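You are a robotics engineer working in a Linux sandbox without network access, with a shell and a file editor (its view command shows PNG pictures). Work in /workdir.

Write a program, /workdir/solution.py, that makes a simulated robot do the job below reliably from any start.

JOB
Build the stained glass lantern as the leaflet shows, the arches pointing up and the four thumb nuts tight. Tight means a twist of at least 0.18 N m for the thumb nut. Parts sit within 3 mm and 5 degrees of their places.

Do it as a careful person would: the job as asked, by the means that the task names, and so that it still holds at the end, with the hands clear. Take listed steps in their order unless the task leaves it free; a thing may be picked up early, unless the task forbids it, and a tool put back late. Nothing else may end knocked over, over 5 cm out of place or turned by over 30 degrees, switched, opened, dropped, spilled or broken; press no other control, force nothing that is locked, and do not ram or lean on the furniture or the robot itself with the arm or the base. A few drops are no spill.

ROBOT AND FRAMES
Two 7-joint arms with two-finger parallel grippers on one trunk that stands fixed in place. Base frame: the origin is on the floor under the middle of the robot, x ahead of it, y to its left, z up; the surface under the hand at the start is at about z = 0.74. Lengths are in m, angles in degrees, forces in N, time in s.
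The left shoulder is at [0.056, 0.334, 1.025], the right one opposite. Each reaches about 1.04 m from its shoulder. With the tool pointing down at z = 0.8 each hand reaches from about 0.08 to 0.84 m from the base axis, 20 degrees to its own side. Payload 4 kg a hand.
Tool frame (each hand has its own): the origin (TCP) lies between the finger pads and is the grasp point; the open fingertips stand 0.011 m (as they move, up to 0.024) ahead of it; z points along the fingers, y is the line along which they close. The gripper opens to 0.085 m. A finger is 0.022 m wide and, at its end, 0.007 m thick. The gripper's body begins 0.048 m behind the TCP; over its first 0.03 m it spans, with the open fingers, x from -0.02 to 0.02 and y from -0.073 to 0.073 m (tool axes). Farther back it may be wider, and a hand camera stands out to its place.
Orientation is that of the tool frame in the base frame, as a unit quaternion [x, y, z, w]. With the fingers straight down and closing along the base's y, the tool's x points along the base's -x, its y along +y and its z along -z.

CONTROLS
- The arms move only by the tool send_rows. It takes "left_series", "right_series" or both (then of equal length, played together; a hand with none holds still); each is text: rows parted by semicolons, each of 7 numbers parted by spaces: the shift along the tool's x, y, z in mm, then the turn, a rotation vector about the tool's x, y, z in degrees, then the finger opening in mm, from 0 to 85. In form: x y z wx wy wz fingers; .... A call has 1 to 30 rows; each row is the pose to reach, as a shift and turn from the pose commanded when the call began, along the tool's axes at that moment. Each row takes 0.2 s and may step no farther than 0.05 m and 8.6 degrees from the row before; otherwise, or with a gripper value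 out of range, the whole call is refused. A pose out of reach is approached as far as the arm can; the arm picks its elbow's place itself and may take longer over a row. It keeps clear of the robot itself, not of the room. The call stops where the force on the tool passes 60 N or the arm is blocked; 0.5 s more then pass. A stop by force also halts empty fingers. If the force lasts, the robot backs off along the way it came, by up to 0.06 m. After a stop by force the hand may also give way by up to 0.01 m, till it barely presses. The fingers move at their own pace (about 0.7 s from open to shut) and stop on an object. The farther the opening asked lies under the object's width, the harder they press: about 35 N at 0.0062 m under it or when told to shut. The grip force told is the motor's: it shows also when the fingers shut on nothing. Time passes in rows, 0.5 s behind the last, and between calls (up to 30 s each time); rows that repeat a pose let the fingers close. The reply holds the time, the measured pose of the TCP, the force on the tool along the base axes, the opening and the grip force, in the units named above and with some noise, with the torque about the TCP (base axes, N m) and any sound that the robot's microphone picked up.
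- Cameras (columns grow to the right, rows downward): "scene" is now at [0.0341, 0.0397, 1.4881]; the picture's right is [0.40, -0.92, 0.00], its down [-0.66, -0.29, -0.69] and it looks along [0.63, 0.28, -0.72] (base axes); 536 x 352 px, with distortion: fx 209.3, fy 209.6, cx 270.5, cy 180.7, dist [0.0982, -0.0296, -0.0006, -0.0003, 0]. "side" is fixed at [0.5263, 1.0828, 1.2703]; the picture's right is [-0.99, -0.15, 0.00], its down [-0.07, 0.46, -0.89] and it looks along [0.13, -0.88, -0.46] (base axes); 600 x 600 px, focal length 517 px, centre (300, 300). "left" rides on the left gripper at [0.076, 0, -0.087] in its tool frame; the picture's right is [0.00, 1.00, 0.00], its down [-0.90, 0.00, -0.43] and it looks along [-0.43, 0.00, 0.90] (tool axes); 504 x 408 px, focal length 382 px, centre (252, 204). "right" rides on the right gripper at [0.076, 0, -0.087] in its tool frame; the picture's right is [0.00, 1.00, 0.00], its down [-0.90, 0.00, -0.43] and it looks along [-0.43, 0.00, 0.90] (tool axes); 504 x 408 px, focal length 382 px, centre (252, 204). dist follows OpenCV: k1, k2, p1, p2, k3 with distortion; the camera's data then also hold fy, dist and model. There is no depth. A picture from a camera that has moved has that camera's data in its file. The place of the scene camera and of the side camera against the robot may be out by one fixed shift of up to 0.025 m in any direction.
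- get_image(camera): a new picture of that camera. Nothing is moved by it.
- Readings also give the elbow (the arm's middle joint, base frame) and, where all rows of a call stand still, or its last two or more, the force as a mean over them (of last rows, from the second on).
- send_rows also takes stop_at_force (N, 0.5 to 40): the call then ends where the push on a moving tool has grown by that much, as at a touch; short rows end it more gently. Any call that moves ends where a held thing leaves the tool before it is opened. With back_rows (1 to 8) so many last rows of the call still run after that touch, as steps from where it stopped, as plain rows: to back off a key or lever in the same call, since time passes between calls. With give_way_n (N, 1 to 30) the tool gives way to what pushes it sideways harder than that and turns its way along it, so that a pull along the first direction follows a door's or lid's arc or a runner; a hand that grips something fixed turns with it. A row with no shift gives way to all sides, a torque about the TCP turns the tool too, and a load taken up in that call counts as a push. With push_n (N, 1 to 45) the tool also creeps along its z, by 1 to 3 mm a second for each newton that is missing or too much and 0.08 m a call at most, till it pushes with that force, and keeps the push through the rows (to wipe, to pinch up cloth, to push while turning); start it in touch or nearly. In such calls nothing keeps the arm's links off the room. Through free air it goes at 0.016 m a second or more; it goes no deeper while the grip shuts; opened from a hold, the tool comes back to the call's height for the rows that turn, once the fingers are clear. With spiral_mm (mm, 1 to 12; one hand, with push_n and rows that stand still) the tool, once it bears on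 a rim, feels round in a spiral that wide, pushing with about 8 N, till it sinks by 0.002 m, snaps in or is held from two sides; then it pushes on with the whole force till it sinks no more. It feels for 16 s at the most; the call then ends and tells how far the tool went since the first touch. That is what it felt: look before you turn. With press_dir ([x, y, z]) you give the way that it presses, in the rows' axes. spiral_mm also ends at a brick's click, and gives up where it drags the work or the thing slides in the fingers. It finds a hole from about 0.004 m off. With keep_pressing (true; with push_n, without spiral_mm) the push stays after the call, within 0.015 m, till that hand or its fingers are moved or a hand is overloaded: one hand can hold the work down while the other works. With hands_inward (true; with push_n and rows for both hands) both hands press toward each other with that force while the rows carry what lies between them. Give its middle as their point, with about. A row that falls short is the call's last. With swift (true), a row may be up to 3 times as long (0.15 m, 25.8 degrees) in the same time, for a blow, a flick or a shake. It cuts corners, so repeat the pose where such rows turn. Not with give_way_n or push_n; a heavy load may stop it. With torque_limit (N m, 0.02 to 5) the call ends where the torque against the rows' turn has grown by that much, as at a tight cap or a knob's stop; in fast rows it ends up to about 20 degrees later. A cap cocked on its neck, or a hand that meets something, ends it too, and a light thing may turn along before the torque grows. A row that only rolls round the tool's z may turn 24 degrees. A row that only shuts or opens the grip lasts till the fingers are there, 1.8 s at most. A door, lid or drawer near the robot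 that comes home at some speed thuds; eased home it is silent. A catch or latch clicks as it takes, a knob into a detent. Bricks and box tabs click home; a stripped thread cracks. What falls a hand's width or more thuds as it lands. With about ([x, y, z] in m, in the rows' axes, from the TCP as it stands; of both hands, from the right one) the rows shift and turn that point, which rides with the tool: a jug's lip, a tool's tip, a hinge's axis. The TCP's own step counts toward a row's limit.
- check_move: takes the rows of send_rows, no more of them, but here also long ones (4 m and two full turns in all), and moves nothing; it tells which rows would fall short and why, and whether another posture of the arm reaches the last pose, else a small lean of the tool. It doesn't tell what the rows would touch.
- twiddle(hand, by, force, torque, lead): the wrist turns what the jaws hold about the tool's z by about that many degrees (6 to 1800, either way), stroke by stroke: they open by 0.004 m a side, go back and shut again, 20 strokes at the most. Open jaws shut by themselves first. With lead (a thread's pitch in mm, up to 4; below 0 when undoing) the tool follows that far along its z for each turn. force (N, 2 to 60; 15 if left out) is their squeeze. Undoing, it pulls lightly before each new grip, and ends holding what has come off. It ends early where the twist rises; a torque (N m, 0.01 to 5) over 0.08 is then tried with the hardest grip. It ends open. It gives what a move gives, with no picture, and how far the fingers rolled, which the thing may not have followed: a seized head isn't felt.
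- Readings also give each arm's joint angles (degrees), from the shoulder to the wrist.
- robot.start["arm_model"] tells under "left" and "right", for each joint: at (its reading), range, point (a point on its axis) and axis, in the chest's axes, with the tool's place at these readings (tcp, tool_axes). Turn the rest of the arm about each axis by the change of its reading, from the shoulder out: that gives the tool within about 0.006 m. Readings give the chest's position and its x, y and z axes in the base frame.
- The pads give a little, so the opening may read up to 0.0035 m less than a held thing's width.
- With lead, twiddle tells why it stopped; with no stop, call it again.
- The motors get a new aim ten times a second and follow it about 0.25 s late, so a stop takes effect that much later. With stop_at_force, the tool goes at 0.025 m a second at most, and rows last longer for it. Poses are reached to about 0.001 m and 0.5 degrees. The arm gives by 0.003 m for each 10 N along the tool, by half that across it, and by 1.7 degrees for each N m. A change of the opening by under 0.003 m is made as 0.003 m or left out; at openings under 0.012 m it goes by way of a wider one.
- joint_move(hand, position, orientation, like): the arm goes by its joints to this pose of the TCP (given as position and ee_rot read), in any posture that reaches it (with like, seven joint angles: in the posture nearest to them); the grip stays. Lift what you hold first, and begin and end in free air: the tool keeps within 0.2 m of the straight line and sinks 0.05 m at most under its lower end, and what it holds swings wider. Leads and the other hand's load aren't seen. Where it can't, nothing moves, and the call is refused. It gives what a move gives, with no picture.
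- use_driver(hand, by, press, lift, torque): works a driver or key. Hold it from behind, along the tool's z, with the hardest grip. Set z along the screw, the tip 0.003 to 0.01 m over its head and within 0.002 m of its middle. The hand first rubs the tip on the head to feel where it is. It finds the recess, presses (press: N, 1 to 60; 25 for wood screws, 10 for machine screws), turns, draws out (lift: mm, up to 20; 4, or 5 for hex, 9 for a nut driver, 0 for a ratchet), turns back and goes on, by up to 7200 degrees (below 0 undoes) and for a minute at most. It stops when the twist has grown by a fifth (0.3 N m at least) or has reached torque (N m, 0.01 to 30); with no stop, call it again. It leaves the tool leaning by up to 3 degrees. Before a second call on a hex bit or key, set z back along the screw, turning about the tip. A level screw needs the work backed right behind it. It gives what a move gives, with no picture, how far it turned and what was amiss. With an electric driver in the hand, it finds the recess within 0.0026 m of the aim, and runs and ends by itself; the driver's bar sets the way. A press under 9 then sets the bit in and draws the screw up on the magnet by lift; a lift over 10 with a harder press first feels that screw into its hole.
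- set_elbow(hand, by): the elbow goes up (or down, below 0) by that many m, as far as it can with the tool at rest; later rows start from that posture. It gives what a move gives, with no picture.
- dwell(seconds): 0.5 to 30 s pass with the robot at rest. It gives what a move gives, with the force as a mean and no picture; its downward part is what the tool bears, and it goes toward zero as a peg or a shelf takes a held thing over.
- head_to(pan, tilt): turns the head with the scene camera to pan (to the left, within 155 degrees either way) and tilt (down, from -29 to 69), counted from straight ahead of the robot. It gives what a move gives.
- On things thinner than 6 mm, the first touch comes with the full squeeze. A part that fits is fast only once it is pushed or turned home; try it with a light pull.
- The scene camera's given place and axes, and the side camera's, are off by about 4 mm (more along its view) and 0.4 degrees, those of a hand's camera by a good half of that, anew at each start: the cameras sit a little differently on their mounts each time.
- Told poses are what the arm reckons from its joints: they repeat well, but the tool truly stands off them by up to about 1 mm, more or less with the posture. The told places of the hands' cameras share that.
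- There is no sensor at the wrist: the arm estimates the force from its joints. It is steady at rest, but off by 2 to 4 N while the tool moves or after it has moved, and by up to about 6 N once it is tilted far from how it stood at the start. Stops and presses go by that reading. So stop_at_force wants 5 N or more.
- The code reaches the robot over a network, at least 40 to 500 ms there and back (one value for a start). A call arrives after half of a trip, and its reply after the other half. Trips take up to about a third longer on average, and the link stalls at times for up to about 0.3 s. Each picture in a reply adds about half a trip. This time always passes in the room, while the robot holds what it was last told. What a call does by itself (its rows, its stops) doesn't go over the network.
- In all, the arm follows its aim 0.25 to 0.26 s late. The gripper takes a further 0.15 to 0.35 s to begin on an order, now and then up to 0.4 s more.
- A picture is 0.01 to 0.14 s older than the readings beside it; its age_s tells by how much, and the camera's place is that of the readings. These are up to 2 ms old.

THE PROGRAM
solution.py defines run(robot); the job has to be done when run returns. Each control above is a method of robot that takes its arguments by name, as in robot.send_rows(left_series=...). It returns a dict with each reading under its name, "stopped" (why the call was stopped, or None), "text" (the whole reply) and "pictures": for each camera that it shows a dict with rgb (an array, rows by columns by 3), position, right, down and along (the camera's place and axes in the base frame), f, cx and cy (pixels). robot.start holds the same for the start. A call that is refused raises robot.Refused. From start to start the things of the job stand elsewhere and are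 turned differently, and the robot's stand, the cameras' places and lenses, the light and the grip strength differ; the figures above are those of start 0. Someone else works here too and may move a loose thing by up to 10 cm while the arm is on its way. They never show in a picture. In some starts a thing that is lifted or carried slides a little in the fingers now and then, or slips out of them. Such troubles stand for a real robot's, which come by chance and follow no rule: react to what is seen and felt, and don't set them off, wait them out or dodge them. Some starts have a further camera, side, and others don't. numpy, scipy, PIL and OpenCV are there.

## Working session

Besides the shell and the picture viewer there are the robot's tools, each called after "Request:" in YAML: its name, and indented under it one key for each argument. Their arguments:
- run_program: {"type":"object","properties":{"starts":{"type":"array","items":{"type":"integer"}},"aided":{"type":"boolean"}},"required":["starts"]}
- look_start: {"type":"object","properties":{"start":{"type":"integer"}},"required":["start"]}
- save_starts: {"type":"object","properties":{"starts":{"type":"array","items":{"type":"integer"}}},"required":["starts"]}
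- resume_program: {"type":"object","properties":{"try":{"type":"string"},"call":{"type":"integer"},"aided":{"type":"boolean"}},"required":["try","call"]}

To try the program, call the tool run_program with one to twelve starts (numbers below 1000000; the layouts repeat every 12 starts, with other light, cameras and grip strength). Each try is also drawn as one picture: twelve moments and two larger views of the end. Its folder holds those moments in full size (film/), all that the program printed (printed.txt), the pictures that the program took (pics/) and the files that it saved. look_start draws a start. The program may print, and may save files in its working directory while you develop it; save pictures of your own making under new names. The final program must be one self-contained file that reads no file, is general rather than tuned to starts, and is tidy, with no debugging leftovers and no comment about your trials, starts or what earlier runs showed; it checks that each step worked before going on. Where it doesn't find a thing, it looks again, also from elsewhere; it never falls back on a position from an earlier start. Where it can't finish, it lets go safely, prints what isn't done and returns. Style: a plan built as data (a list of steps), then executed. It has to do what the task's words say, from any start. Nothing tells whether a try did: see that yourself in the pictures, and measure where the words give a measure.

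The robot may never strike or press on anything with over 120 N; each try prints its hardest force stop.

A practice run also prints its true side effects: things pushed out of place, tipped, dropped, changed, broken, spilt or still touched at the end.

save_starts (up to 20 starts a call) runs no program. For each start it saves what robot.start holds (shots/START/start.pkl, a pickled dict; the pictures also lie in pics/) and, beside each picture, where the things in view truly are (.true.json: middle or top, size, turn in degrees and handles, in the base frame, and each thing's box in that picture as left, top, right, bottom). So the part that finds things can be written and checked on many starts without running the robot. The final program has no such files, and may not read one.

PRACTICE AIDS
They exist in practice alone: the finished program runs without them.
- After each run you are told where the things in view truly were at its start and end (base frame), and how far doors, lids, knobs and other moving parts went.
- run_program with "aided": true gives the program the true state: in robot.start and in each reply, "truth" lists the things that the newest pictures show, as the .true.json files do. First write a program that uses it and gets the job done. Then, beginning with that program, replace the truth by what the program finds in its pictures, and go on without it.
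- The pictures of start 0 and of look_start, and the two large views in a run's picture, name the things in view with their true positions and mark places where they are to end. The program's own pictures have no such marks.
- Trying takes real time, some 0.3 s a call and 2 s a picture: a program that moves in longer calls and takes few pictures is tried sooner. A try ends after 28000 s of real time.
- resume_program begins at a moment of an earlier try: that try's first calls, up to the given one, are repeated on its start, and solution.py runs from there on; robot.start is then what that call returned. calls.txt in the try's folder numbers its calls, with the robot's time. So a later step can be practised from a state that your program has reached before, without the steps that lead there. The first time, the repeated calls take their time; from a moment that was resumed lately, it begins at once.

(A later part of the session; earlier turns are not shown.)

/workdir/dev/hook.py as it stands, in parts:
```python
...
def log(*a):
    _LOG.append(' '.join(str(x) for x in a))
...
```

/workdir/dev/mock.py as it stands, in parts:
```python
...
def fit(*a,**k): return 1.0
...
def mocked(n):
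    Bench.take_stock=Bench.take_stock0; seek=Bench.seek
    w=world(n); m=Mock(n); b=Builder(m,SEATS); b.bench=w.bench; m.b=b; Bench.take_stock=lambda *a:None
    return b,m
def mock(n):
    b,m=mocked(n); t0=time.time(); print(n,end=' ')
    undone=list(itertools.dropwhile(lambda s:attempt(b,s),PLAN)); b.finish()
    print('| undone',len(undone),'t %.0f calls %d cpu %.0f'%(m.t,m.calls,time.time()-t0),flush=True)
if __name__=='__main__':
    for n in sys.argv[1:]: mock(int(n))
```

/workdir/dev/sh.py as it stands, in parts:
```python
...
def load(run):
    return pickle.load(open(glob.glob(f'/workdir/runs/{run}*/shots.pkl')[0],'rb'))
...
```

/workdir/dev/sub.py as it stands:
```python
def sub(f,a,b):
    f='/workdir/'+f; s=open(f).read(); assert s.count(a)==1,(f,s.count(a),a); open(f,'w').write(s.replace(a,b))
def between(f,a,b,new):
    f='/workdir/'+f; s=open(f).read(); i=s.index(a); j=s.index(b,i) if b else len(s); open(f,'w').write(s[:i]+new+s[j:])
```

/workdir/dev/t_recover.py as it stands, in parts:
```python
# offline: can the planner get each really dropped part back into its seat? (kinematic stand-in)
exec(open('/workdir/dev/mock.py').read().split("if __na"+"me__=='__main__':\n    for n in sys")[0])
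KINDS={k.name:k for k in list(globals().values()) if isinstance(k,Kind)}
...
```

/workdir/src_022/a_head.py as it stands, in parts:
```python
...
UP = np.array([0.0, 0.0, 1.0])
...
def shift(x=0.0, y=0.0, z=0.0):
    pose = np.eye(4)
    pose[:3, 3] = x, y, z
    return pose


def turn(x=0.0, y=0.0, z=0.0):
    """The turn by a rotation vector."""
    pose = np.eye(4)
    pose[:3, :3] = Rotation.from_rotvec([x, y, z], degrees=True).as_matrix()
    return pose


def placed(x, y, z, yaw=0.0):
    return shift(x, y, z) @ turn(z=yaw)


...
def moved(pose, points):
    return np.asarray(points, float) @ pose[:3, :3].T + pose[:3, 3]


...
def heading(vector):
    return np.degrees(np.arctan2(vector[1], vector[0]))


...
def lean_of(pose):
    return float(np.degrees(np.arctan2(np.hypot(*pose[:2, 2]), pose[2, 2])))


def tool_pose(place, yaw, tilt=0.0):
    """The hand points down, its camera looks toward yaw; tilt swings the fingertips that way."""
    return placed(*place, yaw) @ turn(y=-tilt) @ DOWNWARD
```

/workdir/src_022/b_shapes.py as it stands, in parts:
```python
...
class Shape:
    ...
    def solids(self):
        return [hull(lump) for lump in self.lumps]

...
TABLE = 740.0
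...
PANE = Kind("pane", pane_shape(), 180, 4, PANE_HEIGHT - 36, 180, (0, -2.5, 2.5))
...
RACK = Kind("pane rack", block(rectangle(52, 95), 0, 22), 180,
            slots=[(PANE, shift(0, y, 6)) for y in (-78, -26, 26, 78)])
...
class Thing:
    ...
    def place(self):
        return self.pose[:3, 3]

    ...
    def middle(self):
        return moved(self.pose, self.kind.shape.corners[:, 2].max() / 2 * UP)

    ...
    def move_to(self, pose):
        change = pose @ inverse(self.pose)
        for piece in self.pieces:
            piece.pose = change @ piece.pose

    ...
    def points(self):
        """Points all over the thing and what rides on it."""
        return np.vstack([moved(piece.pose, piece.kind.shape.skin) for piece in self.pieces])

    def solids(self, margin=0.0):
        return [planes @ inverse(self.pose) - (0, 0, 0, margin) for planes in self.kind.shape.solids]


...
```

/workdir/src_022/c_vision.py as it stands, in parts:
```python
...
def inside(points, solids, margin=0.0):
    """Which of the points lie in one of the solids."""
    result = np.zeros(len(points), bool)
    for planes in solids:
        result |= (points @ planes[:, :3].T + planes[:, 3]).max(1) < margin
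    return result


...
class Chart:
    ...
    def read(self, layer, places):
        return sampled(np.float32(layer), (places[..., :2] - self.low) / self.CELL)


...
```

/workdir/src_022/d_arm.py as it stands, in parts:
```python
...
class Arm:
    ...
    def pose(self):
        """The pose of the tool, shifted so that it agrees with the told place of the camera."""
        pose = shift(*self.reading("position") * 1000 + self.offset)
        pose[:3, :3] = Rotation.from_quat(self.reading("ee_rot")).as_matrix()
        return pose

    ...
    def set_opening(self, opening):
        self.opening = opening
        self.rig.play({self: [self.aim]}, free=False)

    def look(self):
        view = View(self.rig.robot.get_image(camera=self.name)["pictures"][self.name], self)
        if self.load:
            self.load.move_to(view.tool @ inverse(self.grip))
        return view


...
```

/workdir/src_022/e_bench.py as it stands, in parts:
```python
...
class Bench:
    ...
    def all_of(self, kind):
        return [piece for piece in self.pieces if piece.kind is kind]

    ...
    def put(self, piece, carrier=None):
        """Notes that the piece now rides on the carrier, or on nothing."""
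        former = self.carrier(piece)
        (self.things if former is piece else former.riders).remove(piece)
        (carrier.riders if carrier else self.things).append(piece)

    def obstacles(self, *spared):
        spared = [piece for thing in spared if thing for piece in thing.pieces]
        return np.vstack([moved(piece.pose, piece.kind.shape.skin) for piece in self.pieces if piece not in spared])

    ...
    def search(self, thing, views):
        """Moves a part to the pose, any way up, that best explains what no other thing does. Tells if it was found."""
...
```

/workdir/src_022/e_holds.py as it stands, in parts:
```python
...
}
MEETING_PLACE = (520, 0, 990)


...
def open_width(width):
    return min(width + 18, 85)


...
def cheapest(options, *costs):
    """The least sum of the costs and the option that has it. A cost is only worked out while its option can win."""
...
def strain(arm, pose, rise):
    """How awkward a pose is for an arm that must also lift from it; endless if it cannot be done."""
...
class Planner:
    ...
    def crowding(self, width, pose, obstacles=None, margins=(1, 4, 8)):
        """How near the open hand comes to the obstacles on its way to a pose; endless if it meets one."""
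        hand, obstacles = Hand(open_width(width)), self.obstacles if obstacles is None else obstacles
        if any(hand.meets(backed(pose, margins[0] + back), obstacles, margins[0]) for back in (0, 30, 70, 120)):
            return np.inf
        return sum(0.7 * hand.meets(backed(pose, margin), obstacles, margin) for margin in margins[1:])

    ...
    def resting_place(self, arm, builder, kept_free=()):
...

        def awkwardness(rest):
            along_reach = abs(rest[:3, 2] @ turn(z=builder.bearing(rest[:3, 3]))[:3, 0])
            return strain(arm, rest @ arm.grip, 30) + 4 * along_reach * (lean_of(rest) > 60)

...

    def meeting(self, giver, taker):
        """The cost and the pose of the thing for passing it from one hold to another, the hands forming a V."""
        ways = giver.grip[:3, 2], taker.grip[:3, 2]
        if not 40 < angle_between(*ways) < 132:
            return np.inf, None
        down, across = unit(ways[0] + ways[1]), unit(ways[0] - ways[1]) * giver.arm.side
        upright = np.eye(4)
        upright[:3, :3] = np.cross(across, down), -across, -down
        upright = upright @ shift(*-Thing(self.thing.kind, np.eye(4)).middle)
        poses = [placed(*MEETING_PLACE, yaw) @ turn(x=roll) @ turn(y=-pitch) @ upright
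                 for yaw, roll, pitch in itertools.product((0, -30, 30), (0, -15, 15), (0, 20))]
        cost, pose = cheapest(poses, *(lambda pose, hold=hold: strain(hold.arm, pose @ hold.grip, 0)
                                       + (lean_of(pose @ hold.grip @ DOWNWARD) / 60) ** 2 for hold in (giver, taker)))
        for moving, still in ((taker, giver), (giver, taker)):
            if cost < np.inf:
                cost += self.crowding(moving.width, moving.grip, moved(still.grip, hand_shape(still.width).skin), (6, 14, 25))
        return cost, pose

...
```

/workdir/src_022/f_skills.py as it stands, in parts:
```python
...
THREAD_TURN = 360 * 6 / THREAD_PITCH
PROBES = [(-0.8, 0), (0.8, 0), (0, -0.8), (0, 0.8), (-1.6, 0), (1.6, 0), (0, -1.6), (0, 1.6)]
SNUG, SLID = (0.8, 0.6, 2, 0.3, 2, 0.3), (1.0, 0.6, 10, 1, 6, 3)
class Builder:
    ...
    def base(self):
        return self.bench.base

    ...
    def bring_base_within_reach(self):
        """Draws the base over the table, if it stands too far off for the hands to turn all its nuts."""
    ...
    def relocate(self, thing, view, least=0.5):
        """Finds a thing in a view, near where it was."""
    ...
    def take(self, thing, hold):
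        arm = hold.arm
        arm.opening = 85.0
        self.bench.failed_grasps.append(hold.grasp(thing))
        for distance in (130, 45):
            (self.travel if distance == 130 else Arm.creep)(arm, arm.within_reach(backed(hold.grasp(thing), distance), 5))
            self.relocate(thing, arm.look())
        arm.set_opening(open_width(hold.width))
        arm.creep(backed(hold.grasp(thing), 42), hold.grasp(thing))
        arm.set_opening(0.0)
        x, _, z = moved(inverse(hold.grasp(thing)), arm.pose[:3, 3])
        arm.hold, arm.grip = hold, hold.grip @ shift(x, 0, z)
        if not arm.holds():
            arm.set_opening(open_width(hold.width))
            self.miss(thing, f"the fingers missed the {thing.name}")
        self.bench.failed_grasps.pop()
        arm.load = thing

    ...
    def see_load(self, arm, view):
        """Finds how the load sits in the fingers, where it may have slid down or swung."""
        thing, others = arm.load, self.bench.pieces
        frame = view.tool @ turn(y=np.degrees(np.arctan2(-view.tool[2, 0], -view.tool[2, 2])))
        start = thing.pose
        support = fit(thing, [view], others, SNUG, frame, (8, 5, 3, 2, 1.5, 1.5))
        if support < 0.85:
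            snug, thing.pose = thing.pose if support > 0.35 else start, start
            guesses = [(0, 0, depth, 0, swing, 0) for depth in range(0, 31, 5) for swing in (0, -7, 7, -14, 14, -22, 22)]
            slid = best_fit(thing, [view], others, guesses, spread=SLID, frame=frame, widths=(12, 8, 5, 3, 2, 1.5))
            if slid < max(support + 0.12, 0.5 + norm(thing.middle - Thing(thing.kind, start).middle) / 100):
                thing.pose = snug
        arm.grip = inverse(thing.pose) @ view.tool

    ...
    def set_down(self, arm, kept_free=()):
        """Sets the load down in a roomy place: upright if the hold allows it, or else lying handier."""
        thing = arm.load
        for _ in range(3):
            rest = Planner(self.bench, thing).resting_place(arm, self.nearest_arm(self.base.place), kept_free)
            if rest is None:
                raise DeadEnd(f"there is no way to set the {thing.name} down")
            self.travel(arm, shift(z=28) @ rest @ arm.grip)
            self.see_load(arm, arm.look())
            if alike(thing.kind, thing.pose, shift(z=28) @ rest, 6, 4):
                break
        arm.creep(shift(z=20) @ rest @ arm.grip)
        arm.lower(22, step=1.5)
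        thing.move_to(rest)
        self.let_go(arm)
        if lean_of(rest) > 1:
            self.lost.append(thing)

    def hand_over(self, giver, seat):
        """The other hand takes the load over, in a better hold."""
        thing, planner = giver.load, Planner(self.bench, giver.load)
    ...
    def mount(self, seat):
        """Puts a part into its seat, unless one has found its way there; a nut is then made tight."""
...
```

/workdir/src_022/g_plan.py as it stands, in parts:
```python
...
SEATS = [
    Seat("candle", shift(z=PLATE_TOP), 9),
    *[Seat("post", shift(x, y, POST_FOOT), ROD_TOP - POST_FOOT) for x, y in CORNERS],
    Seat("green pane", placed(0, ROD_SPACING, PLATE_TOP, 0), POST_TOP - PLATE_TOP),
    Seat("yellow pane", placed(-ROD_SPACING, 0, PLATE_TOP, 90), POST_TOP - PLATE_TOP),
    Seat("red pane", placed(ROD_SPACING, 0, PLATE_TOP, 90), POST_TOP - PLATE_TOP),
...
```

```bash
cd /workdir && cat > /tmp/e1.py <<'EOF'
exec(open('/workdir/dev/sub.py').read())
between('src/e_holds.py','''        def awkwardness(rest):''','''    def meeting(self''','''        def raising(rest):
            """What is laid down has to be taken again, by a hand that slants from its top."""
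            top, spot = heading(rest[:3, 2]), moved(rest, thing.kind.tip_height * UP)
            poses = tool_pose(spot, top, -45), tool_pose(spot, top + 180, 45)
            return min(10, *(strain(builder, pose, 20) + self.crowding(thing.kind.width, pose, None, WIDE) for pose in poses))

        option = cheapest(options, lambda option: option[0], lambda option: strain(arm, option[1] @ arm.grip, 30),
                          lambda option: self.crowding(arm.hold.width, option[1] @ arm.grip, None, WIDE),
                          lambda option: raising(option[1]) if lean_of(option[1]) > 60 else 0)[1]
        return option and option[1]

''')
sub('src/e_holds.py','MEETING_PLACE = (520, 0, 990)','MEETING_PLACE = (520, 0, 990)\nWIDE = (1, 10, 25)')
sub('src/f_skills.py','''        if lean_of(rest) > 1:
            self.lost.append(thing)
''','''        if lean_of(rest) > 1:
            self.lost.append(thing)
        if lean_of(rest) > 60:
            self.bench.failed_grasps.append(rest @ arm.grip)
''')
sub('src/f_skills.py','''            self.relocate(thing, arm.look())
        arm.set_opening(open_width(hold.width))''','''            self.relocate(thing, arm.look(), 0.5 if lean_of(thing.pose) < 7 else 0.38)
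        arm.set_opening(open_width(hold.width))''')
EOF
cat dev/sub.py; python3 /tmp/e1.py; sed -n 175,205p src/e_holds.py; cat dev/lib.py | head -20; cat /tmp/t_load.txt | head -100
```

```text
def sub(f,a,b):
    f='/workdir/'+f; s=open(f).read(); assert s.count(a)==1,(f,s.count(a),a); open(f,'w').write(s.replace(a,b))
def between(f,a,b,new):
    f='/workdir/'+f; s=open(f).read(); i=s.index(a); j=s.index(b,i) if b else len(s); open(f,'w').write(s[:i]+new+s[j:])
        hold = self.best_hold(holds, lambda hold: self.mounting(hold.arm, hold.grip, seat)[0])
        return hold and replace(hold, spin=self.mounting(hold.arm, hold.grip, seat)[1])

    def hold_to_draw(self, arms, way):
        """The fingers keep a thing best if they close along the way that it is drawn."""
        return self.best_hold(self.top_holds(arms),
                              lambda hold: strain(hold.arm, shift(*way) @ hold.grasp(self.thing), 0),
                              lambda hold: 6 * (1 - abs(hold.grasp(self.thing)[:3, 1] @ unit(way))))

    def hold_to_move(self, arms):
        """Any hold in which the thing can be lifted, to be set down better or handed over."""
        return self.best_hold(self.top_holds(arms) + self.side_holds(arms),
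                              lambda hold: 0 if self.thing.kind is PANE else stance(self.thing, hold.width, hold.grip)[0])

    def resting_place(self, arm, builder, kept_free=()):
        """Where the arm sets down what it holds: in a roomy place within easy reach of the builder arm, or None."""
        thing, pose = self.thing, stance(self.thing, arm.hold.width, arm.grip)[1]
        if pose is None:
            return None
        room, distance = self.bench.room_for(thing, kept_free=kept_free)(SPOTS), builder.distance(SPOTS)
        costs = (np.linalg.norm(SPOTS - thing.place[:2], axis=1) / 150 + np.maximum(70 - room, 0) / 15
                 + np.maximum(np.abs(distance - 520) - 90, 0) / 15 + np.maximum(arm.distance(SPOTS) - 760, 0) / 15)
        options = [(costs[i], placed(*SPOTS[i], 0, yaw) @ pose) for i in np.argsort(costs + 1e3 * (room < 15))[:600:12]
                   for yaw in range(0, 360, 15) if room[i] >= 15]
        if thing.kind is PANE and lean_of(pose) < 45:
            options = [(0, slot @ turn(z=spin)) for slot, carrier in self.bench.homes(thing) if carrier.kind is RACK
                       for spin in (0, 180)]

        def raising(rest):
            """What is laid down has to be taken again, by a hand that slants from its top."""
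            top, spot = heading(rest[:3, 2]), moved(rest, thing.kind.tip_height * UP)
import sys,glob,pickle,time; sys.path.insert(0,'/workdir/dev'); sys.path.insert(0,'/workdir')
exec(''.join(open(f).read() for f in sorted(glob.glob('/workdir/src/*.py'))))
from sh import load, mont
from tr import truth
np.set_printoptions(precision=2,suppress=True,linewidth=170)
class FakeArm:
    def __init__(s,name): s.name=name; s.mount_error=np.eye(4); s.calibrated=False; s.load=None
def views_of(S,arms=None):
    arms=arms or {h:FakeArm(h) for h in('left','right')}; out=[]
    for s in S:
        h=s['h'];r=s['r'];a=arms[h]
        a.pose=shift(*np.array(r[h+'_position'])*1000);a.pose[:3,:3]=Rotation.from_quat(r[h+'_ee_rot']).as_matrix();a.gap=r[h+'_finger_gap']*1000
        a.mount=s.get('mount0') if 'mount0' in s else shift(76,0,-87)@turn(-19.97,-19.97,88.37)
        if a.load: a.grip=inverse(a.load.pose)@camera_pose(s['pic'])@inverse(a.mount)
        out.append(View(s['pic'],a))
    return out
def overlay(v,things,others=None,scale=2,crop=True,gamma=0.8):
    im=cv2.resize((255*(v.rgb[:,:,::-1]/255)**gamma).astype(np.uint8),None,fx=scale,fy=scale,interpolation=cv2.INTER_CUBIC)
    U=[]
    for t in things:
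022_start72 |  59 |  0 | 0.89 [-0.2  0.7 -0.2] | 0.90 [-0.2  0.8 -0.2] | 0.90 [-0.4  1.3 -0.1] | n2 | left -0.5
022_start72 |  65 |  0 | 0.90 [-0.0  1.5 -0.0] | 0.90 [-0.0  1.5 -0.0] | 0.93 [-0.9  3.7  0.3] | n2 | left 0.8
022_start72 |  72 |  0 | 0.87 [-0.6 -0.0  1.1] | 0.86 [-0.3 -0.7  0.9] | 0.93 [-0.5  7.0  0.2] | n5 | left 7.3
022_start72 |  81 |  0 | 0.89 [-0.2  0.8  0.2] | 0.88 [-0.1  0.6  0.2] | 0.90 [-0.5  1.6  0.4] | n2 | left -0.6
022_start73 |  64 |  0 | 0.94 [-0.1  1.0  0.3] | 0.92 [-0.0  0.8  0.3] |                       | n2 | left -1.0
022_start73 |  72 |  0 | 0.94 [-0.2  0.7 -0.2] | 0.93 [-0.3  0.8 -0.1] |                       | n2 | left -0.3
022_start73 |  78 |  0 | 0.93 [-0.5  0.2 -0.2] | 0.93 [-0.6  0.3 -0.2] |                       | n2 | left 0.1
022_start73 |  86 |  0 | 0.95 [-0.5  0.4 -0.2] | 0.95 [-0.5  0.5 -0.2] |                       | n2 | left -0.3
022_start74 |  69 |  0 | 0.91 [-0.1  0.6  0.0] | 0.91 [-0.1  0.6  0.0] |                       | n2 | left -1.0
022_start74 |  75 |  0 | 0.93 [-0.4  0.0  0.1] | 0.93 [-0.4 -0.0  0.1] |                       | n2 | left -0.9
022_start74 |  83 |  0 | 0.93 [-0.2  0.6  0.2] | 0.93 [-0.2  0.5  0.2] |                       | n2 | left -0.5
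022_start74 |  91 |  0 | 0.92 [ 0.1  1.8  0.1] | 0.91 [ 0.1  1.7  0.0] |                       | n4 | left 1.6
022_start77 |  65 |  0 | 0.93 [-0.3  0.2 -0.1] | 0.92 [-0.3  0.2 -0.1] |                       | n2 | left 0.0
022_start77 |  71 |  0 | 0.88 [ 0.5  2.6 -0.1] | 0.87 [ 0.4  2.7 -0.1] | 0.93 [-0.7  6.4  0.2] | n4 | left 3.2
022_start77 |  77 |  0 | 0.88 [-0.1  1.0 -0.3] | 0.88 [-0.2  1.3 -0.3] | 0.90 [-0.9  6.3 -0.4] | n4 | left 5.8
022_start77 |  83 |  0 | 0.92 [-0.4  0.2  0.0] | 0.92 [-0.4  0.2  0.0] |                       | n2 | left 0.2
022_start78 |  69 |  0 | 0.78 [-0.0  0.7  1.0] | 0.80 [ 0.3  0.3  0.8] | 0.89 [ 0.0  8.7 -0.0] | n9 | left 15.8
022_start78 |  76 |  1 | 0.50 [ 0.0  0.5 -0.3] | 0.51 [-0.0  0.6 -0.2] | 0.95 [ 0.6 11.1 -6.9] | n2 | left -1.4
022_start78 |  82 |  0 | 0.53 [ 0.7  1.8  1.4] | 0.52 [ 1.0  0.9  1.2] | 0.97 [ 0.6 28.0 -1.1] | n2 | left 0.4
022_start78 |  88 |  0 | 0.89 [-0.0  0.8  0.1] | 0.89 [ 0.0  0.8  0.1] | 0.92 [-0.3  1.6  0.2] | n2 | left -0.5
022_start78 |  94 |  0 | 0.78 [ 0.3  2.2  0.9] | 0.79 [ 0.5  1.8  0.7] | 0.89 [-0.2  7.9  0.5] | n2 | left -1.7
022_start87 |  60 |  0 | 0.92 [ 0.4  1.2  0.3] | 0.92 [ 0.5  1.0  0.3] |                       | n2 | left -1.0
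022_start87 |  67 |  0 | 0.91 [ 0.1  0.7 -0.2] | 0.90 [ 0.1  0.8 -0.2] | 0.98 [-0.2  1.5 -0.1] | n2 | left -0.4
022_start87 |  73 |  0 | 0.93 [ 0.3  1.2  0.5] | 0.92 [ 0.4  0.9  0.4] |                       | n2 | left -0.7
022_start87 |  80 |  0 | 0.90 [ 0.6  1.5  0.1] | 0.90 [ 0.6  1.5  0.1] | 0.90 [ 0.2  2.5  0.3] | n2 | left -0.9
022_start88 |  57 |  0 | 0.93 [ 0.0  1.6  0.2] | 0.93 [ 0.1  1.5  0.2] |                       | n2 | left -1.0
022_start88 |  64 |  0 | 0.89 [-0.0  1.3  0.1] | 0.90 [-0.0  1.3  0.1] |                       | n2 | left -1.2
022_start88 |  70 |  0 | 0.93 [-0.2  0.6  0.0] | 0.93 [-0.2  0.6  0.0] |                       | n2 | left -0.6
022_start88 |  78 |  0 | 0.86 [-0.6  0.1  0.3] | 0.87 [-0.2  1.1 -0.1] | 0.87 [-0.8  2.6  0.0] | n4 | left 3.1
022_start91 |  63 |  0 | 0.93 [-0.4  0.7  0.0] | 0.93 [-0.4  0.7 -0.0] |                       | n2 | left -0.6
022_start91 |  70 |  0 | 0.88 [ 0.4  0.8 -0.1] | 0.87 [ 0.4  0.9 -0.1] | 0.91 [ 0.6  0.5 -0.2] | n2 | left -0.7
022_start91 |  78 |  0 | 0.85 [ 0.4  0.6  0.0] | 0.84 [ 0.4  0.6  0.0] | 0.92 [ 0.4 -0.4  0.1] | n2 | left -0.2
022_start91 |  85 |  0 | 0.90 [-0.0 -0.6 -0.5] | 0.90 [-0.2 -0.3 -0.4] |                       | n2 | left 0.9
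022_start92 |  67 | 20 | 0.89 [-0.5  0.3  1.7] | 0.69 [-0.8  0.3  0.1] | 0.91 [-0.4  2.9  1.7] | n9 | left 11.2
022_start92 |  72 | 18 | 0.90 [ 0.2  0.4 -0.3] | 0.90 [ 0.2  0.4 -0.3] |                       | n8 | left 0.1
022_start92 |  81 |  0 | 0.77 [-0.8 -0.4 -0.2] | 0.77 [-0.8 -0.3 -0.2] | 0.83 [-1.1 -2.7  0.3] | n2 | left 0.7
022_start92 |  89 |  0 | 0.89 [-0.9 -1.1 -0.1] | 0.89 [-0.9 -1.0 -0.1] | 0.89 [-1.0 -0.8 -0.0] | n2 | left 0.7
022_start92 |  95 |  0 | 0.76 [-0.8 -0.9 -0.2] | 0.76 [-0.9 -0.8 -0.2] | 0.78 [-1.0  0.4 -0.3] | n2 | left 0.9
022_start93 |  74 |  0 | 0.92 [-0.0  1.5  0.1] | 0.92 [-0.0  1.5  0.1] |                       | n2 | left -1.0
022_start93 |  80 |  0 | 0.91 [ 0.1  1.8  0.4] | 0.90 [ 0.2  1.5  0.3] |                       | n2 | left -0.7
022_start93 |  86 |  0 | 0.90 [-0.1  1.2 -0.1] | 0.91 [-0.1  1.3 -0.1] |                       | n4 | left 4.5
022_start93 |  94 |  0 | 0.90 [-0.3  0.9  0.3] | 0.90 [-0.2  0.7  0.3] | 0.93 [-0.7  2.0  0.5] | n2 | left -1.3
022_start94 |  55 |  0 | 0.97 [ 0.3  0.0 -0.1] | 0.97 [ 0.3  0.1 -0.1] |                       | n2 | left 0.1
022_start94 |  62 |  0 | 0.99 [-0.1 -0.3 -0.1] | 0.99 [-0.1 -0.2 -0.1] |                       | n2 | left 0.3
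022_start94 |  69 |  0 | 0.94 [ 0.2  0.0 -0.0] | 0.94 [ 0.2  0.0 -0.0] |                       | n2 | left 0.2
022_start94 |  75 |  0 | 0.96 [-0.2 -1.0  0.0] | 0.96 [-0.2 -1.0  0.0] |                       | n4 | left 1.0
022_start95 |  77 |  0 | 0.96 [-0.1  1.1  0.1] | 0.96 [-0.0  1.0  0.1] |                       | n2 | left -0.9
022_start95 |  84 |  0 | 0.95 [-0.2  0.4  0.1] | 0.95 [-0.2  0.4  0.1] |                       | n2 | left -0.1
022_start95 |  91 |  0 | 0.96 [-0.5  0.1  0.1] | 0.97 [-0.5 -0.0  0.1] |                       | n2 | left -0.4
022_start95 |  97 |  0 | 0.97 [-0.8 -0.6 -0.2] | 0.97 [-0.9 -0.5 -0.2] |                       | n2 | left 0.2
021_start74 |  77 |  0 | 0.91 [ 0.2  1.2 -0.1] | 0.91 [ 0.2  1.3 -0.1] |                       | n4 | left 3.3
021_start74 |  86 |  0 | 0.92 [-0.2  0.5  0.1] | 0.92 [-0.2  0.4  0.0] |                       | n2 | left -0.8
021_start74 |  94 |  0 | 0.93 [-0.2  0.7  0.2] | 0.93 [-0.1  0.6  0.2] |                       | n2 | left -0.5
021_start74 | 100 |  0 | 0.95 [ 0.1  1.9  0.0] | 0.95 [ 0.1  1.9  0.0] |                       | n4 | left 1.4
021_start75 |  95 |  0 | 0.93 [ 0.1  1.8  0.2] | 0.93 [ 0.2  1.7  0.2] |                       | n2 | left -0.8
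021_start75 | 101 |  0 | 0.87 [-0.5 -0.0  0.2] | 0.88 [-0.5 -0.1  0.2] | 0.85 [-0.7 -0.3  0.4] | n2 | left 0.0
021_start75 | 107 |  0 | 0.95 [-0.2  1.1  0.0] | 0.95 [-0.1  1.1  0.0] |                       | n4 | left 2.8
021_start75 | 115 |  0 | 0.91 [ 0.1  1.4  0.2] | 0.91 [ 0.1  1.3  0.1] |                       | n2 | left -1.0
021_start76 |  85 |  0 | 0.82 [-0.1  1.0  0.8] | 0.84 [ 0.3  1.7  0.4] | 0.95 [-0.1  7.7 -0.0] | n2 | left -1.3
021_start76 |  91 |  0 | 0.96 [ 0.3  1.4  0.0] | 0.96 [ 0.3  1.4  0.0] |                       | n2 | left -1.1
021_start76 |  97 |  0 | 0.93 [-0.2  0.5  0.0] | 0.93 [-0.1  0.4  0.0] |                       | n2 | left -0.4
021_start76 | 106 |  0 | 0.91 [-0.2  0.4  0.0] | 0.91 [-0.2  0.4  0.0] |                       | n2 | left 0.0
021_start77 |  67 |  0 | 0.93 [ 0.1  0.9 -0.1] | 0.93 [ 0.1  1.0 -0.1] |                       | n4 | left 100.0
021_start77 |  70 |  0 | 0.87 [ 0.2  1.3  2.1] | 0.89 [ 1.1  1.6  1.3] | 0.94 [-0.8 -1.9  3.2] | n4 | left 98.1
021_start77 |  73 |  2 | 0.87 [ 0.3  1.2  1.3] | 0.86 [ 0.7  0.7  1.0] | 0.93 [-1.0 -6.6  3.3] | n4 | left 96.5
021_start77 |  77 |  3 | 0.85 [-0.1  0.1  1.3] | 0.86 [ 0.4  0.0  0.9] | 0.85 [-0.3  0.5  1.4] | n4 | left 96.7
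021_start77 |  80 |  5 | 0.84 [-0.2 -0.3  1.1] | 0.84 [ 0.2 -0.7  0.9] | 0.81 [-0.2 -1.1  1.3] | n4 | left 96.3
021_start77 |  83 |  6 | 0.83 [-0.2 -0.2  1.1] | 0.80 [ 0.3  0.1  0.6] | 0.81 [-0.2 -0.1  1.1] | n4 | left 95.7
021_start77 |  89 |  7 | 0.82 [-0.1 -0.5  1.6] | 0.79 [ 0.5 -0.5  1.1] | 0.81 [-0.1 -0.5  1.6] | n4 | left 93.9
021_start77 |  93 |  8 | 0.79 [ 0.0 -0.1  1.5] | 0.79 [ 0.6 -0.0  1.1] | 0.80 [-0.0  0.0  1.5] | n4 | left 93.7
021_start77 |  98 | 10 | 0.74 [ 0.1  0.3  0.9] | 0.80 [ 0.4 -0.2  0.7] | 0.83 [-0.5 -7.2 -1.8] | n1 | left -1.5
021_start78 |  74 |  0 | 0.88 [ 0.3  1.4  0.4] | 0.88 [ 0.4  1.2  0.4] | 0.93 [-0.1  2.4  0.6] | n2 | left -1.4
021_start78 |  80 |  0 | 0.91 [ 0.3  1.2  0.2] | 0.91 [ 0.4  1.1  0.2] |                       | n4 | left 2.7
021_start78 |  86 |  0 | 0.90 [ 0.2  1.0  0.2] | 0.90 [ 0.2  0.9  0.2] |                       | n2 | left -0.5
021_start78 |  94 |  0 | 0.88 [ 0.2  0.8  0.4] | 0.88 [ 0.2  0.6  0.4] | 0.89 [ 0.0  2.4  0.3] | n2 | left -0.8
021_start79 |  64 |  0 | 0.88 [-0.3  0.2 -0.1] | 0.88 [-0.3  0.3 -0.1] | 0.88 [-0.6  0.2  0.1] | n2 | left 0.3
021_start79 |  72 |  0 | 0.89 [-0.1  0.3 -0.5] | 0.89 [-0.2  0.6 -0.4] | 0.91 [-0.3  0.7 -0.4] | n2 | left -0.2
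021_start79 |  78 |  0 | 0.89 [-0.3  0.1 -0.1] | 0.90 [-0.4  0.1 -0.1] |                       | n2 | left -0.2
021_start79 |  84 |  0 | 0.91 [-0.4 -0.2 -0.0] | 0.91 [-0.4 -0.1 -0.0] |                       | n2 | left 0.0
021_start80 |  78 | 10 | 0.89 [ 0.4  1.3 -0.2] | 0.89 [ 0.3  1.4 -0.2] | 0.91 [-0.1  3.8 -0.1] | n2 | left -0.7
021_start80 |  86 |  0 | 0.88 [ 0.2  1.6 -0.0] | 0.88 [ 0.2  1.6 -0.0] | 0.92 [-0.3  2.9  0.1] | n2 | left -1.6
021_start80 |  92 |  0 | 0.92 [ 0.0  1.1  0.2] | 0.91 [ 0.1  1.0  0.1] |                       | n2 | left -0.6
021_start80 | 101 |  0 | 0.88 [ 0.5  2.6 -0.3] | 0.87 [ 0.4  2.7 -0.3] | 0.88 [-0.4  4.8  0.0] | n2 | left 0.7
021_start81 |  60 |  0 | 0.88 [-0.3  0.6  0.4] | 0.88 [-0.2  0.3  0.3] | 0.88 [-0.8  1.9  0.6] | n2 | left -0.2
021_start81 |  70 |  0 | 0.85 [-0.2  1.0  0.0] | 0.85 [-0.2  0.9  0.0] | 0.88 [-0.7  2.2  0.2] | n2 | left -0.9
021_start81 |  77 |  0 | 0.85 [-0.3  0.4  0.1] | 0.85 [-0.3  0.4  0.1] | 0.88 [-0.6  1.2  0.2] | n2 | left 0.0
021_start81 |  85 |  0 | 0.90 [-0.2  0.7  0.0] | 0.89 [-0.2  0.7  0.0] | 0.89 [-0.7  1.7  0.2] | n2 | left -0.8
021_start82 |  60 |  0 | 0.94 [-0.2  0.2  0.1] | 0.94 [-0.2  0.1  0.1] |                       | n2 | left 0.0
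021_start82 |  67 |  0 | 0.93 [-0.1  0.9  0.0] | 0.93 [-0.1  0.9  0.0] |                       | n2 | left -0.6
021_start82 |  74 |  0 | 0.93 [-0.3  0.2 -0.0] | 0.93 [-0.3  0.2 -0.0] |                       | n2 | left 0.2
021_start82 |  83 |  0 | 0.92 [-0.2  0.3  0.2] | 0.92 [-0.1  0.2  0.1] |                       | n2 | left 0.3
021_start83 |  57 |  0 | 0.93 [-0.1  1.2  0.2] | 0.92 [-0.0  1.1  0.2] |                       | n2 | left -0.2
021_start83 |  64 |  0 | 0.91 [-0.2  0.7  0.2] | 0.91 [-0.2  0.6  0.2] |                       | n2 | left -0.4
021_start83 |  72 |  0 | 0.88 [-0.2  0.8 -0.1] | 0.87 [-0.2  0.8 -0.1] | 0.89 [-0.6  1.8  0.1] | n2 | left -0.7
021_start83 |  80 |  0 | 0.92 [-0.7 -0.4  0.0] | 0.91 [-0.7 -0.4  0.0] |                       | n2 | left 0.5
```

```bash
cd /workdir && cat > /tmp/e2.py <<'EOF'
exec(open('/workdir/dev/sub.py').read())
sub('src/f_skills.py','PROBES = [(-0.8, 0), (0.8, 0), (0, -0.8), (0, 0.8), (-1.6, 0), (1.6, 0), (0, -1.6), (0, 1.6)]',
 'PROBES = [(-0.8, 0), (0.8, 0), (-1.6, 0), (1.6, 0), (0, -0.8), (0, 0.8), (-2.4, 0), (2.4, 0), (0, -1.6), (0, 1.6)]')
sub('src/f_skills.py','''        start = thing.pose
        support = fit(thing, [view], others, SNUG, frame, (8, 5, 3, 2, 1.5, 1.5))
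        if support < 0.85:''','''        start, margin = thing.pose, 0.04 if thing.kind is PANE else 0.12
        support = fit(thing, [view], others, SNUG, frame, (8, 5, 3, 2, 1.5, 1.5))
        if support + margin < 0.97:''')
sub('src/f_skills.py','if slid < max(support + 0.12,','if slid < max(support + margin,')
EOF
python3 /tmp/e2.py
cat > dev/t_lying.py <<'EOF'
# offline: parts lying at random places, can the planner get them into their seats?
exec(open('/workdir/dev/mock.py').read().split("if __na"+"me__=='__main__':\n    for n in sys")[0])
import io,contextlib
def scene(n,i):
    b,m=mocked(n); P=b.bench
    with contextlib.redirect_stdout(io.StringIO()): b.bring_base_within_reach()
    for s in SEATS[:i]:
        t=next(p for p in P.pieces if p.name==s.part and p not in P.base.riders); P.put(t,P.base); t.move_to(P.base.pose@s.pose)
    t=next(p for p in P.pieces if p.name==SEATS[i].part and p not in P.base.riders); P.put(t)
    for p in P.pieces:
        if p.name==t.name and p is not t and p not in P.base.riders: p.name='x'
    return b,P,t
def go(b,i):
    t0=time.time()
    try: b.mount(SEATS[i]); print('OK',end='')
    except Trouble as e: print('FAIL',e,end='')
    print(' cpu %.0f'%(time.time()-t0),flush=True)
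if sys.argv[1]=='78':
    St=pickle.load(open('/workdir/runs/022_start78/states.pkl','rb'))
    for c in (718,753,788):
        s=pickle.loads(St[c]); b,P,t=scene(6,14)
        P.base.move_to([p for k,_,p,_ in s['pieces'] if k=='base'][0]); P.all_of(RACK)[0].move_to([p for k,_,p,_ in s['pieces'] if k==RACK.name][0])
        t.pose=[p for k,_,p,_ in s['pieces'] if k=='roof'][0]; print(c,end=' '); go(b,14)
else:
    i=int(sys.argv[1]); rng=np.random.default_rng(int(sys.argv[2]))
    for k in range(int(sys.argv[3])):
        n=k%12; b,P,t=scene(n,i); home=t.place.copy(); O=[pl for o in P.pieces if o is not t for pl in o.solids()]
        while 1:
            u=rng.random(); xy=(home*u+P.base.place*(1-u))[:2]+rng.normal(0,50,2)
            t.pose=placed(*xy,0,rng.random()*360)@(turn(x=rng.choice([90,-90])) if t.kind is PANE else turn(y=t.kind.lies_at)); t.pose=shift(z=TABLE-t.lowest)@t.pose
            if not inside(t.points(),O,2).any() and P.chart.read(P.bare,t.points()).min()>.5: break
        print(n,t.name,t.middle[:2].round(),'hd %.0f'%heading(t.pose[:3,2]),'gap %.0f'%cKDTree(P.obstacles(t)).query(t.points())[0].min(),end=' -> '); go(b,i)
EOF
OMP_NUM_THREADS=1 python3 dev/t_lying.py 78; (OMP_NUM_THREADS=1 timeout 500 python3 dev/t_lying.py 14 0 24 > /tmp/l14.txt 2>&1 &) ; OMP_NUM_THREADS=1 timeout 450 python3 dev/t_lying.py 10 0 24; cat /tmp/l14.txt
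```

```text
718 roof:r0 [set_down] roof:r40 [set_down] roof:r16 OK cpu 4
753 roof:r0 [set_down] roof:r40 [set_down] roof:r18 OK cpu 3
788 roof:r1 [set_down] roof:r40 [set_down] roof:r18 OK cpu 4
0 thumb nut [605. -19.] hd 6 gap 69 -> thumb :r1 [set_down] thumb :r39 [set_down] thumb :l36 [unwind] OK cpu 5
1 thumb nut [687. 191.] hd -97 gap 5 -> thumb :l1 [set_down] thumb :l39 [set_down] thumb :l36 OK cpu 3
2 thumb nut [515. -31.] hd 1 gap 17 -> thumb :r1 [set_down] thumb :r39 [set_down] thumb :l36 [unwind] OK cpu 7
3 thumb nut [ 656. -163.] hd 63 gap 55 -> [unwind] thumb :r1 [set_down] thumb :r39 [set_down] thumb :l36 OK cpu 6
4 thumb nut [587. 145.] hd 152 gap 15 -> thumb :l25 [set_down] thumb :l39 [set_down] thumb :l36 OK cpu 6
5 thumb nut [497.  -5.] hd -7 gap 43 -> thumb :r39 [set_down] thumb :l36 OK cpu 2
6 thumb nut [ 547. -109.] hd 140 gap 16 -> thumb :r39 [set_down] thumb :l36 [unwind] OK cpu 2
7 thumb nut [544. 183.] hd 129 gap 14 -> thumb :l39 [set_down] [unwind] thumb :l36 OK cpu 2
8 thumb nut [ 493. -257.] hd 54 gap 46 -> thumb :r39 [set_down] thumb :r36 OK cpu 2
9 thumb nut [ 594. -124.] hd 19 gap 32 -> thumb :r1 [set_down] thumb :r39 [set_down] thumb :r36 OK cpu 4
10 thumb nut [460. -64.] hd -26 gap 19 -> thumb :r39 [set_down] thumb :r36 OK cpu 3
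11 thumb nut [565. 212.] hd -2 gap 13 -> thumb :l18 [set_down] thumb :l39 [set_down] thumb :l36 OK cpu 3
0 thumb nut [ 609. -172.] hd 179 gap 9 -> thumb :r29 [set_down] thumb :l39 [set_down] thumb :r10 [set_down] thumb :l0 OK cpu 5
1 thumb nut [686. 150.] hd -98 gap 46 -> thumb :l1 [set_down] thumb :l39 [set_down] thumb :l36 OK cpu 3
2 thumb nut [ 632. -177.] hd -49 gap 142 -> thumb :r39 [set_down] thumb :l36 OK cpu 2
3 thumb nut [ 645. -140.] hd -10 gap 23 -> [unwind] thumb :r17 [set_down] thumb :r39 [set_down] thumb :l36 OK cpu 5
4 thumb nut [644. 104.] hd -166 gap 59 -> thumb :l1 [set_down] thumb :l39 [set_down] thumb :l36 OK cpu 7
5 thumb nut [463.  25.] hd -96 gap 8 -> thumb :l39 [set_down] thumb :l36 OK cpu 3
6 thumb nut [559. -42.] hd 24 gap 16 -> thumb :r17 [set_down] thumb :r39 [set_down] thumb :l36 OK cpu 6
7 thumb nut [515. 153.] hd 155 gap 46 -> thumb :r39 [set_down] thumb :l36 [unwind] OK cpu 2
8 thumb nut [ 483. -207.] hd 87 gap 11 -> thumb :r25 [set_down] thumb :r39 [set_down] thumb :r36 OK cpu 3
9 thumb nut [ 451. -268.] hd -149 gap 81 -> thumb :r1 [set_down] thumb :l39 [set_down] thumb :l36 OK cpu 11
10 thumb nut [638. -82.] hd -15 gap 14 -> thumb :l1 [set_down] thumb :l39 [set_down] thumb :l36 OK cpu 5
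11 thumb nut [519.  11.] hd 4 gap 15 -> thumb :r1 [set_down] thumb :l39 [set_down] thumb :l36 OK cpu 6
0 roof [488.  66.] hd -97 gap 2 -> roof:l40 [set_down] roof:l24 OK cpu 2
1 roof [ 596. -222.] hd 63 gap 39 -> roof:r40 [set_down] roof:r24 OK cpu 2
2 roof [733. 161.] hd -7 gap 10 -> roof:l8 [set_down] roof:l40 [set_down] roof:l24 OK cpu 4
3 roof [728. 112.] hd 140 gap 7 -> FAIL no hand can get at the roof cpu 0
4 roof [626.  79.] hd 129 gap 27 -> roof:l18 [set_down] roof:l40 [set_down] roof:l24 OK cpu 6
5 roof [841. 148.] hd 122 gap 91 -> roof:l24 [set_down] roof:l40 [set_down] roof:l24 OK cpu 4
6 roof [ 883. -154.] hd 54 gap 146 -> FAIL no hand can get at the roof cpu 0
7 roof [796. 122.] hd 19 gap 32 -> roof:l19 [set_down] roof:l40 [set_down] roof:l24 OK cpu 2
8 roof [ 549. -139.] hd -26 gap 11 -> FAIL no hand can get at the roof cpu 0
9 roof [ 689. -266.] hd 179 gap 160 -> roof:r0 [set_down] roof:l40 [set_down] roof:l24 OK cpu 5
10 roof [657. -11.] hd -96 gap 10 -> roof:r40 [set_down] roof:r24 OK cpu 2
11 roof [787.  50.] hd -98 gap 26 -> roof:r48 [set_down] roof:l16 OK cpu 1
0 roof [554. -29.] hd -49 gap 111 -> roof:r40 [set_down] roof:l24 OK cpu 2
1 roof [ 593. -223.] hd -10 gap 29 -> roof:r0 [set_down] roof:r40 [set_down] roof:r24 OK cpu 2
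2 roof [713. 160.] hd 84 gap 13 -> roof:l48 [set_down] roof:l16 OK cpu 1
3 roof [784. 123.] hd -166 gap 59 -> roof:l18 [set_down] roof:l40 [set_down] roof:l24 OK cpu 6
4 roof [573. -48.] hd -96 gap 3 -> roof:r40 [set_down] roof:r24 OK cpu 2
5 roof [843.  19.] hd 6 gap 77 -> FAIL no hand can get at the roof cpu 0
6 roof [842. -42.] hd 24 gap 105 -> FAIL no hand can get at the roof cpu 0
7 roof [808. 225.] hd 155 gap 58 -> roof:l25 [set_down] roof:l48 [set_down] roof:l16 OK cpu 2
8 roof [ 759. -296.] hd 87 gap 71 -> roof:r0 [set_down] roof:r40 [set_down] roof:r24 OK cpu 4
9 roof [ 604. -336.] hd -149 gap 146 -> roof:r0 [set_down] roof:r40 [set_down] [unwind] roof:l24 OK cpu 7
10 roof [639.  17.] hd 104 gap 7 -> FAIL no hand can get at the roof cpu 0
11 roof [811.  81.] hd -15 gap 36 -> FAIL no hand can get at the roof cpu 0
```

```bash
cd /workdir && python3 - <<'EOF'
import glob,re,collections
for d in sorted(glob.glob('runs/0*_start*')):
    r=int(d[5:8])
    if r<14: continue
    try: L=open(d+'/log.txt').read().split('\n')
    except: continue
    out=[]
    for j,l in enumerate(L):
        if l.startswith('!!') and ('left the tool' in l or 'not between' in l):
            s=[x for x in L[j:j+14] if x.startswith('   search')]
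            if s:
                m=re.search(r"\('(.*?)', (\w+).*array\(\[(.*?)\]\), 'lean (\d+) low ([-\d.]+)', 'in', '(.*?)'",s[-1])
                if m: out.append('%s %s L%s z%s%s'%(m[1],'' if m[2]=='True' else 'NF',m[4],m[5],' in '+m[6] if m[6]!=m[1] else ''))
    if out: print(d[5:],out, '|', open(d+'/printed.txt').read().strip().split('\n')[-1][:40])
EOF
```

```text
016_start65 ['thumb nut  L0 z127.0', 'thumb nut  L0 z127.1', 'thumb nut  L0 z127.2', 'thumb nut  L0 z127.1', 'thumb nut  L0 z127.0', 'thumb nut  L0 z126.9'] | Not done: mount a thumb nut; mount a roo
016_start67 ['thumb nut  L0 z127.1', 'thumb nut  L0 z127.2', 'thumb nut  L0 z127.2', 'thumb nut  L0 z127.5', 'thumb nut  L0 z127.6'] | Not done: mount a thumb nut; mount a thu
016_start68 ['post  L90 z0.0', 'thumb nut  L0 z0.0'] | The lantern is built.
016_start71 ['thumb nut  L0 z0.0'] | The lantern is built.
021_start74 ['green pane  L5 z6.1 in pane rack', 'thumb nut  L0 z20.6', 'thumb nut  L90 z0.0'] | The lantern is built.
021_start75 ['post  L75 z0.0'] | The lantern is built.
021_start76 ['post  L0 z0.0'] | The lantern is built.
021_start78 ['post  L84 z17.8', 'thumb nut  L0 z0.0', 'thumb nut  L0 z0.0', 'thumb nut  L0 z0.0'] | The lantern is built.
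022_start72 ['crown plate  L0 z0.0'] | The lantern is built.
022_start74 ['thumb nut  L0 z0.0'] | The lantern is built.
022_start77 ['thumb nut  L0 z0.0', 'thumb nut  L123 z0.0'] | The lantern is built.
022_start78 ['thumb nut  L0 z0.0', 'thumb nut  L0 z0.0', 'roof  L116 z0.0'] | Not done: mount a roof.
022_start88 ['roof  L90 z0.0'] | The lantern is built.
022_start93 ['post  L0 z6.4 in post holder'] | The lantern is built.
022_start95 ['post  L90 z20.2'] | The lantern is built.
```

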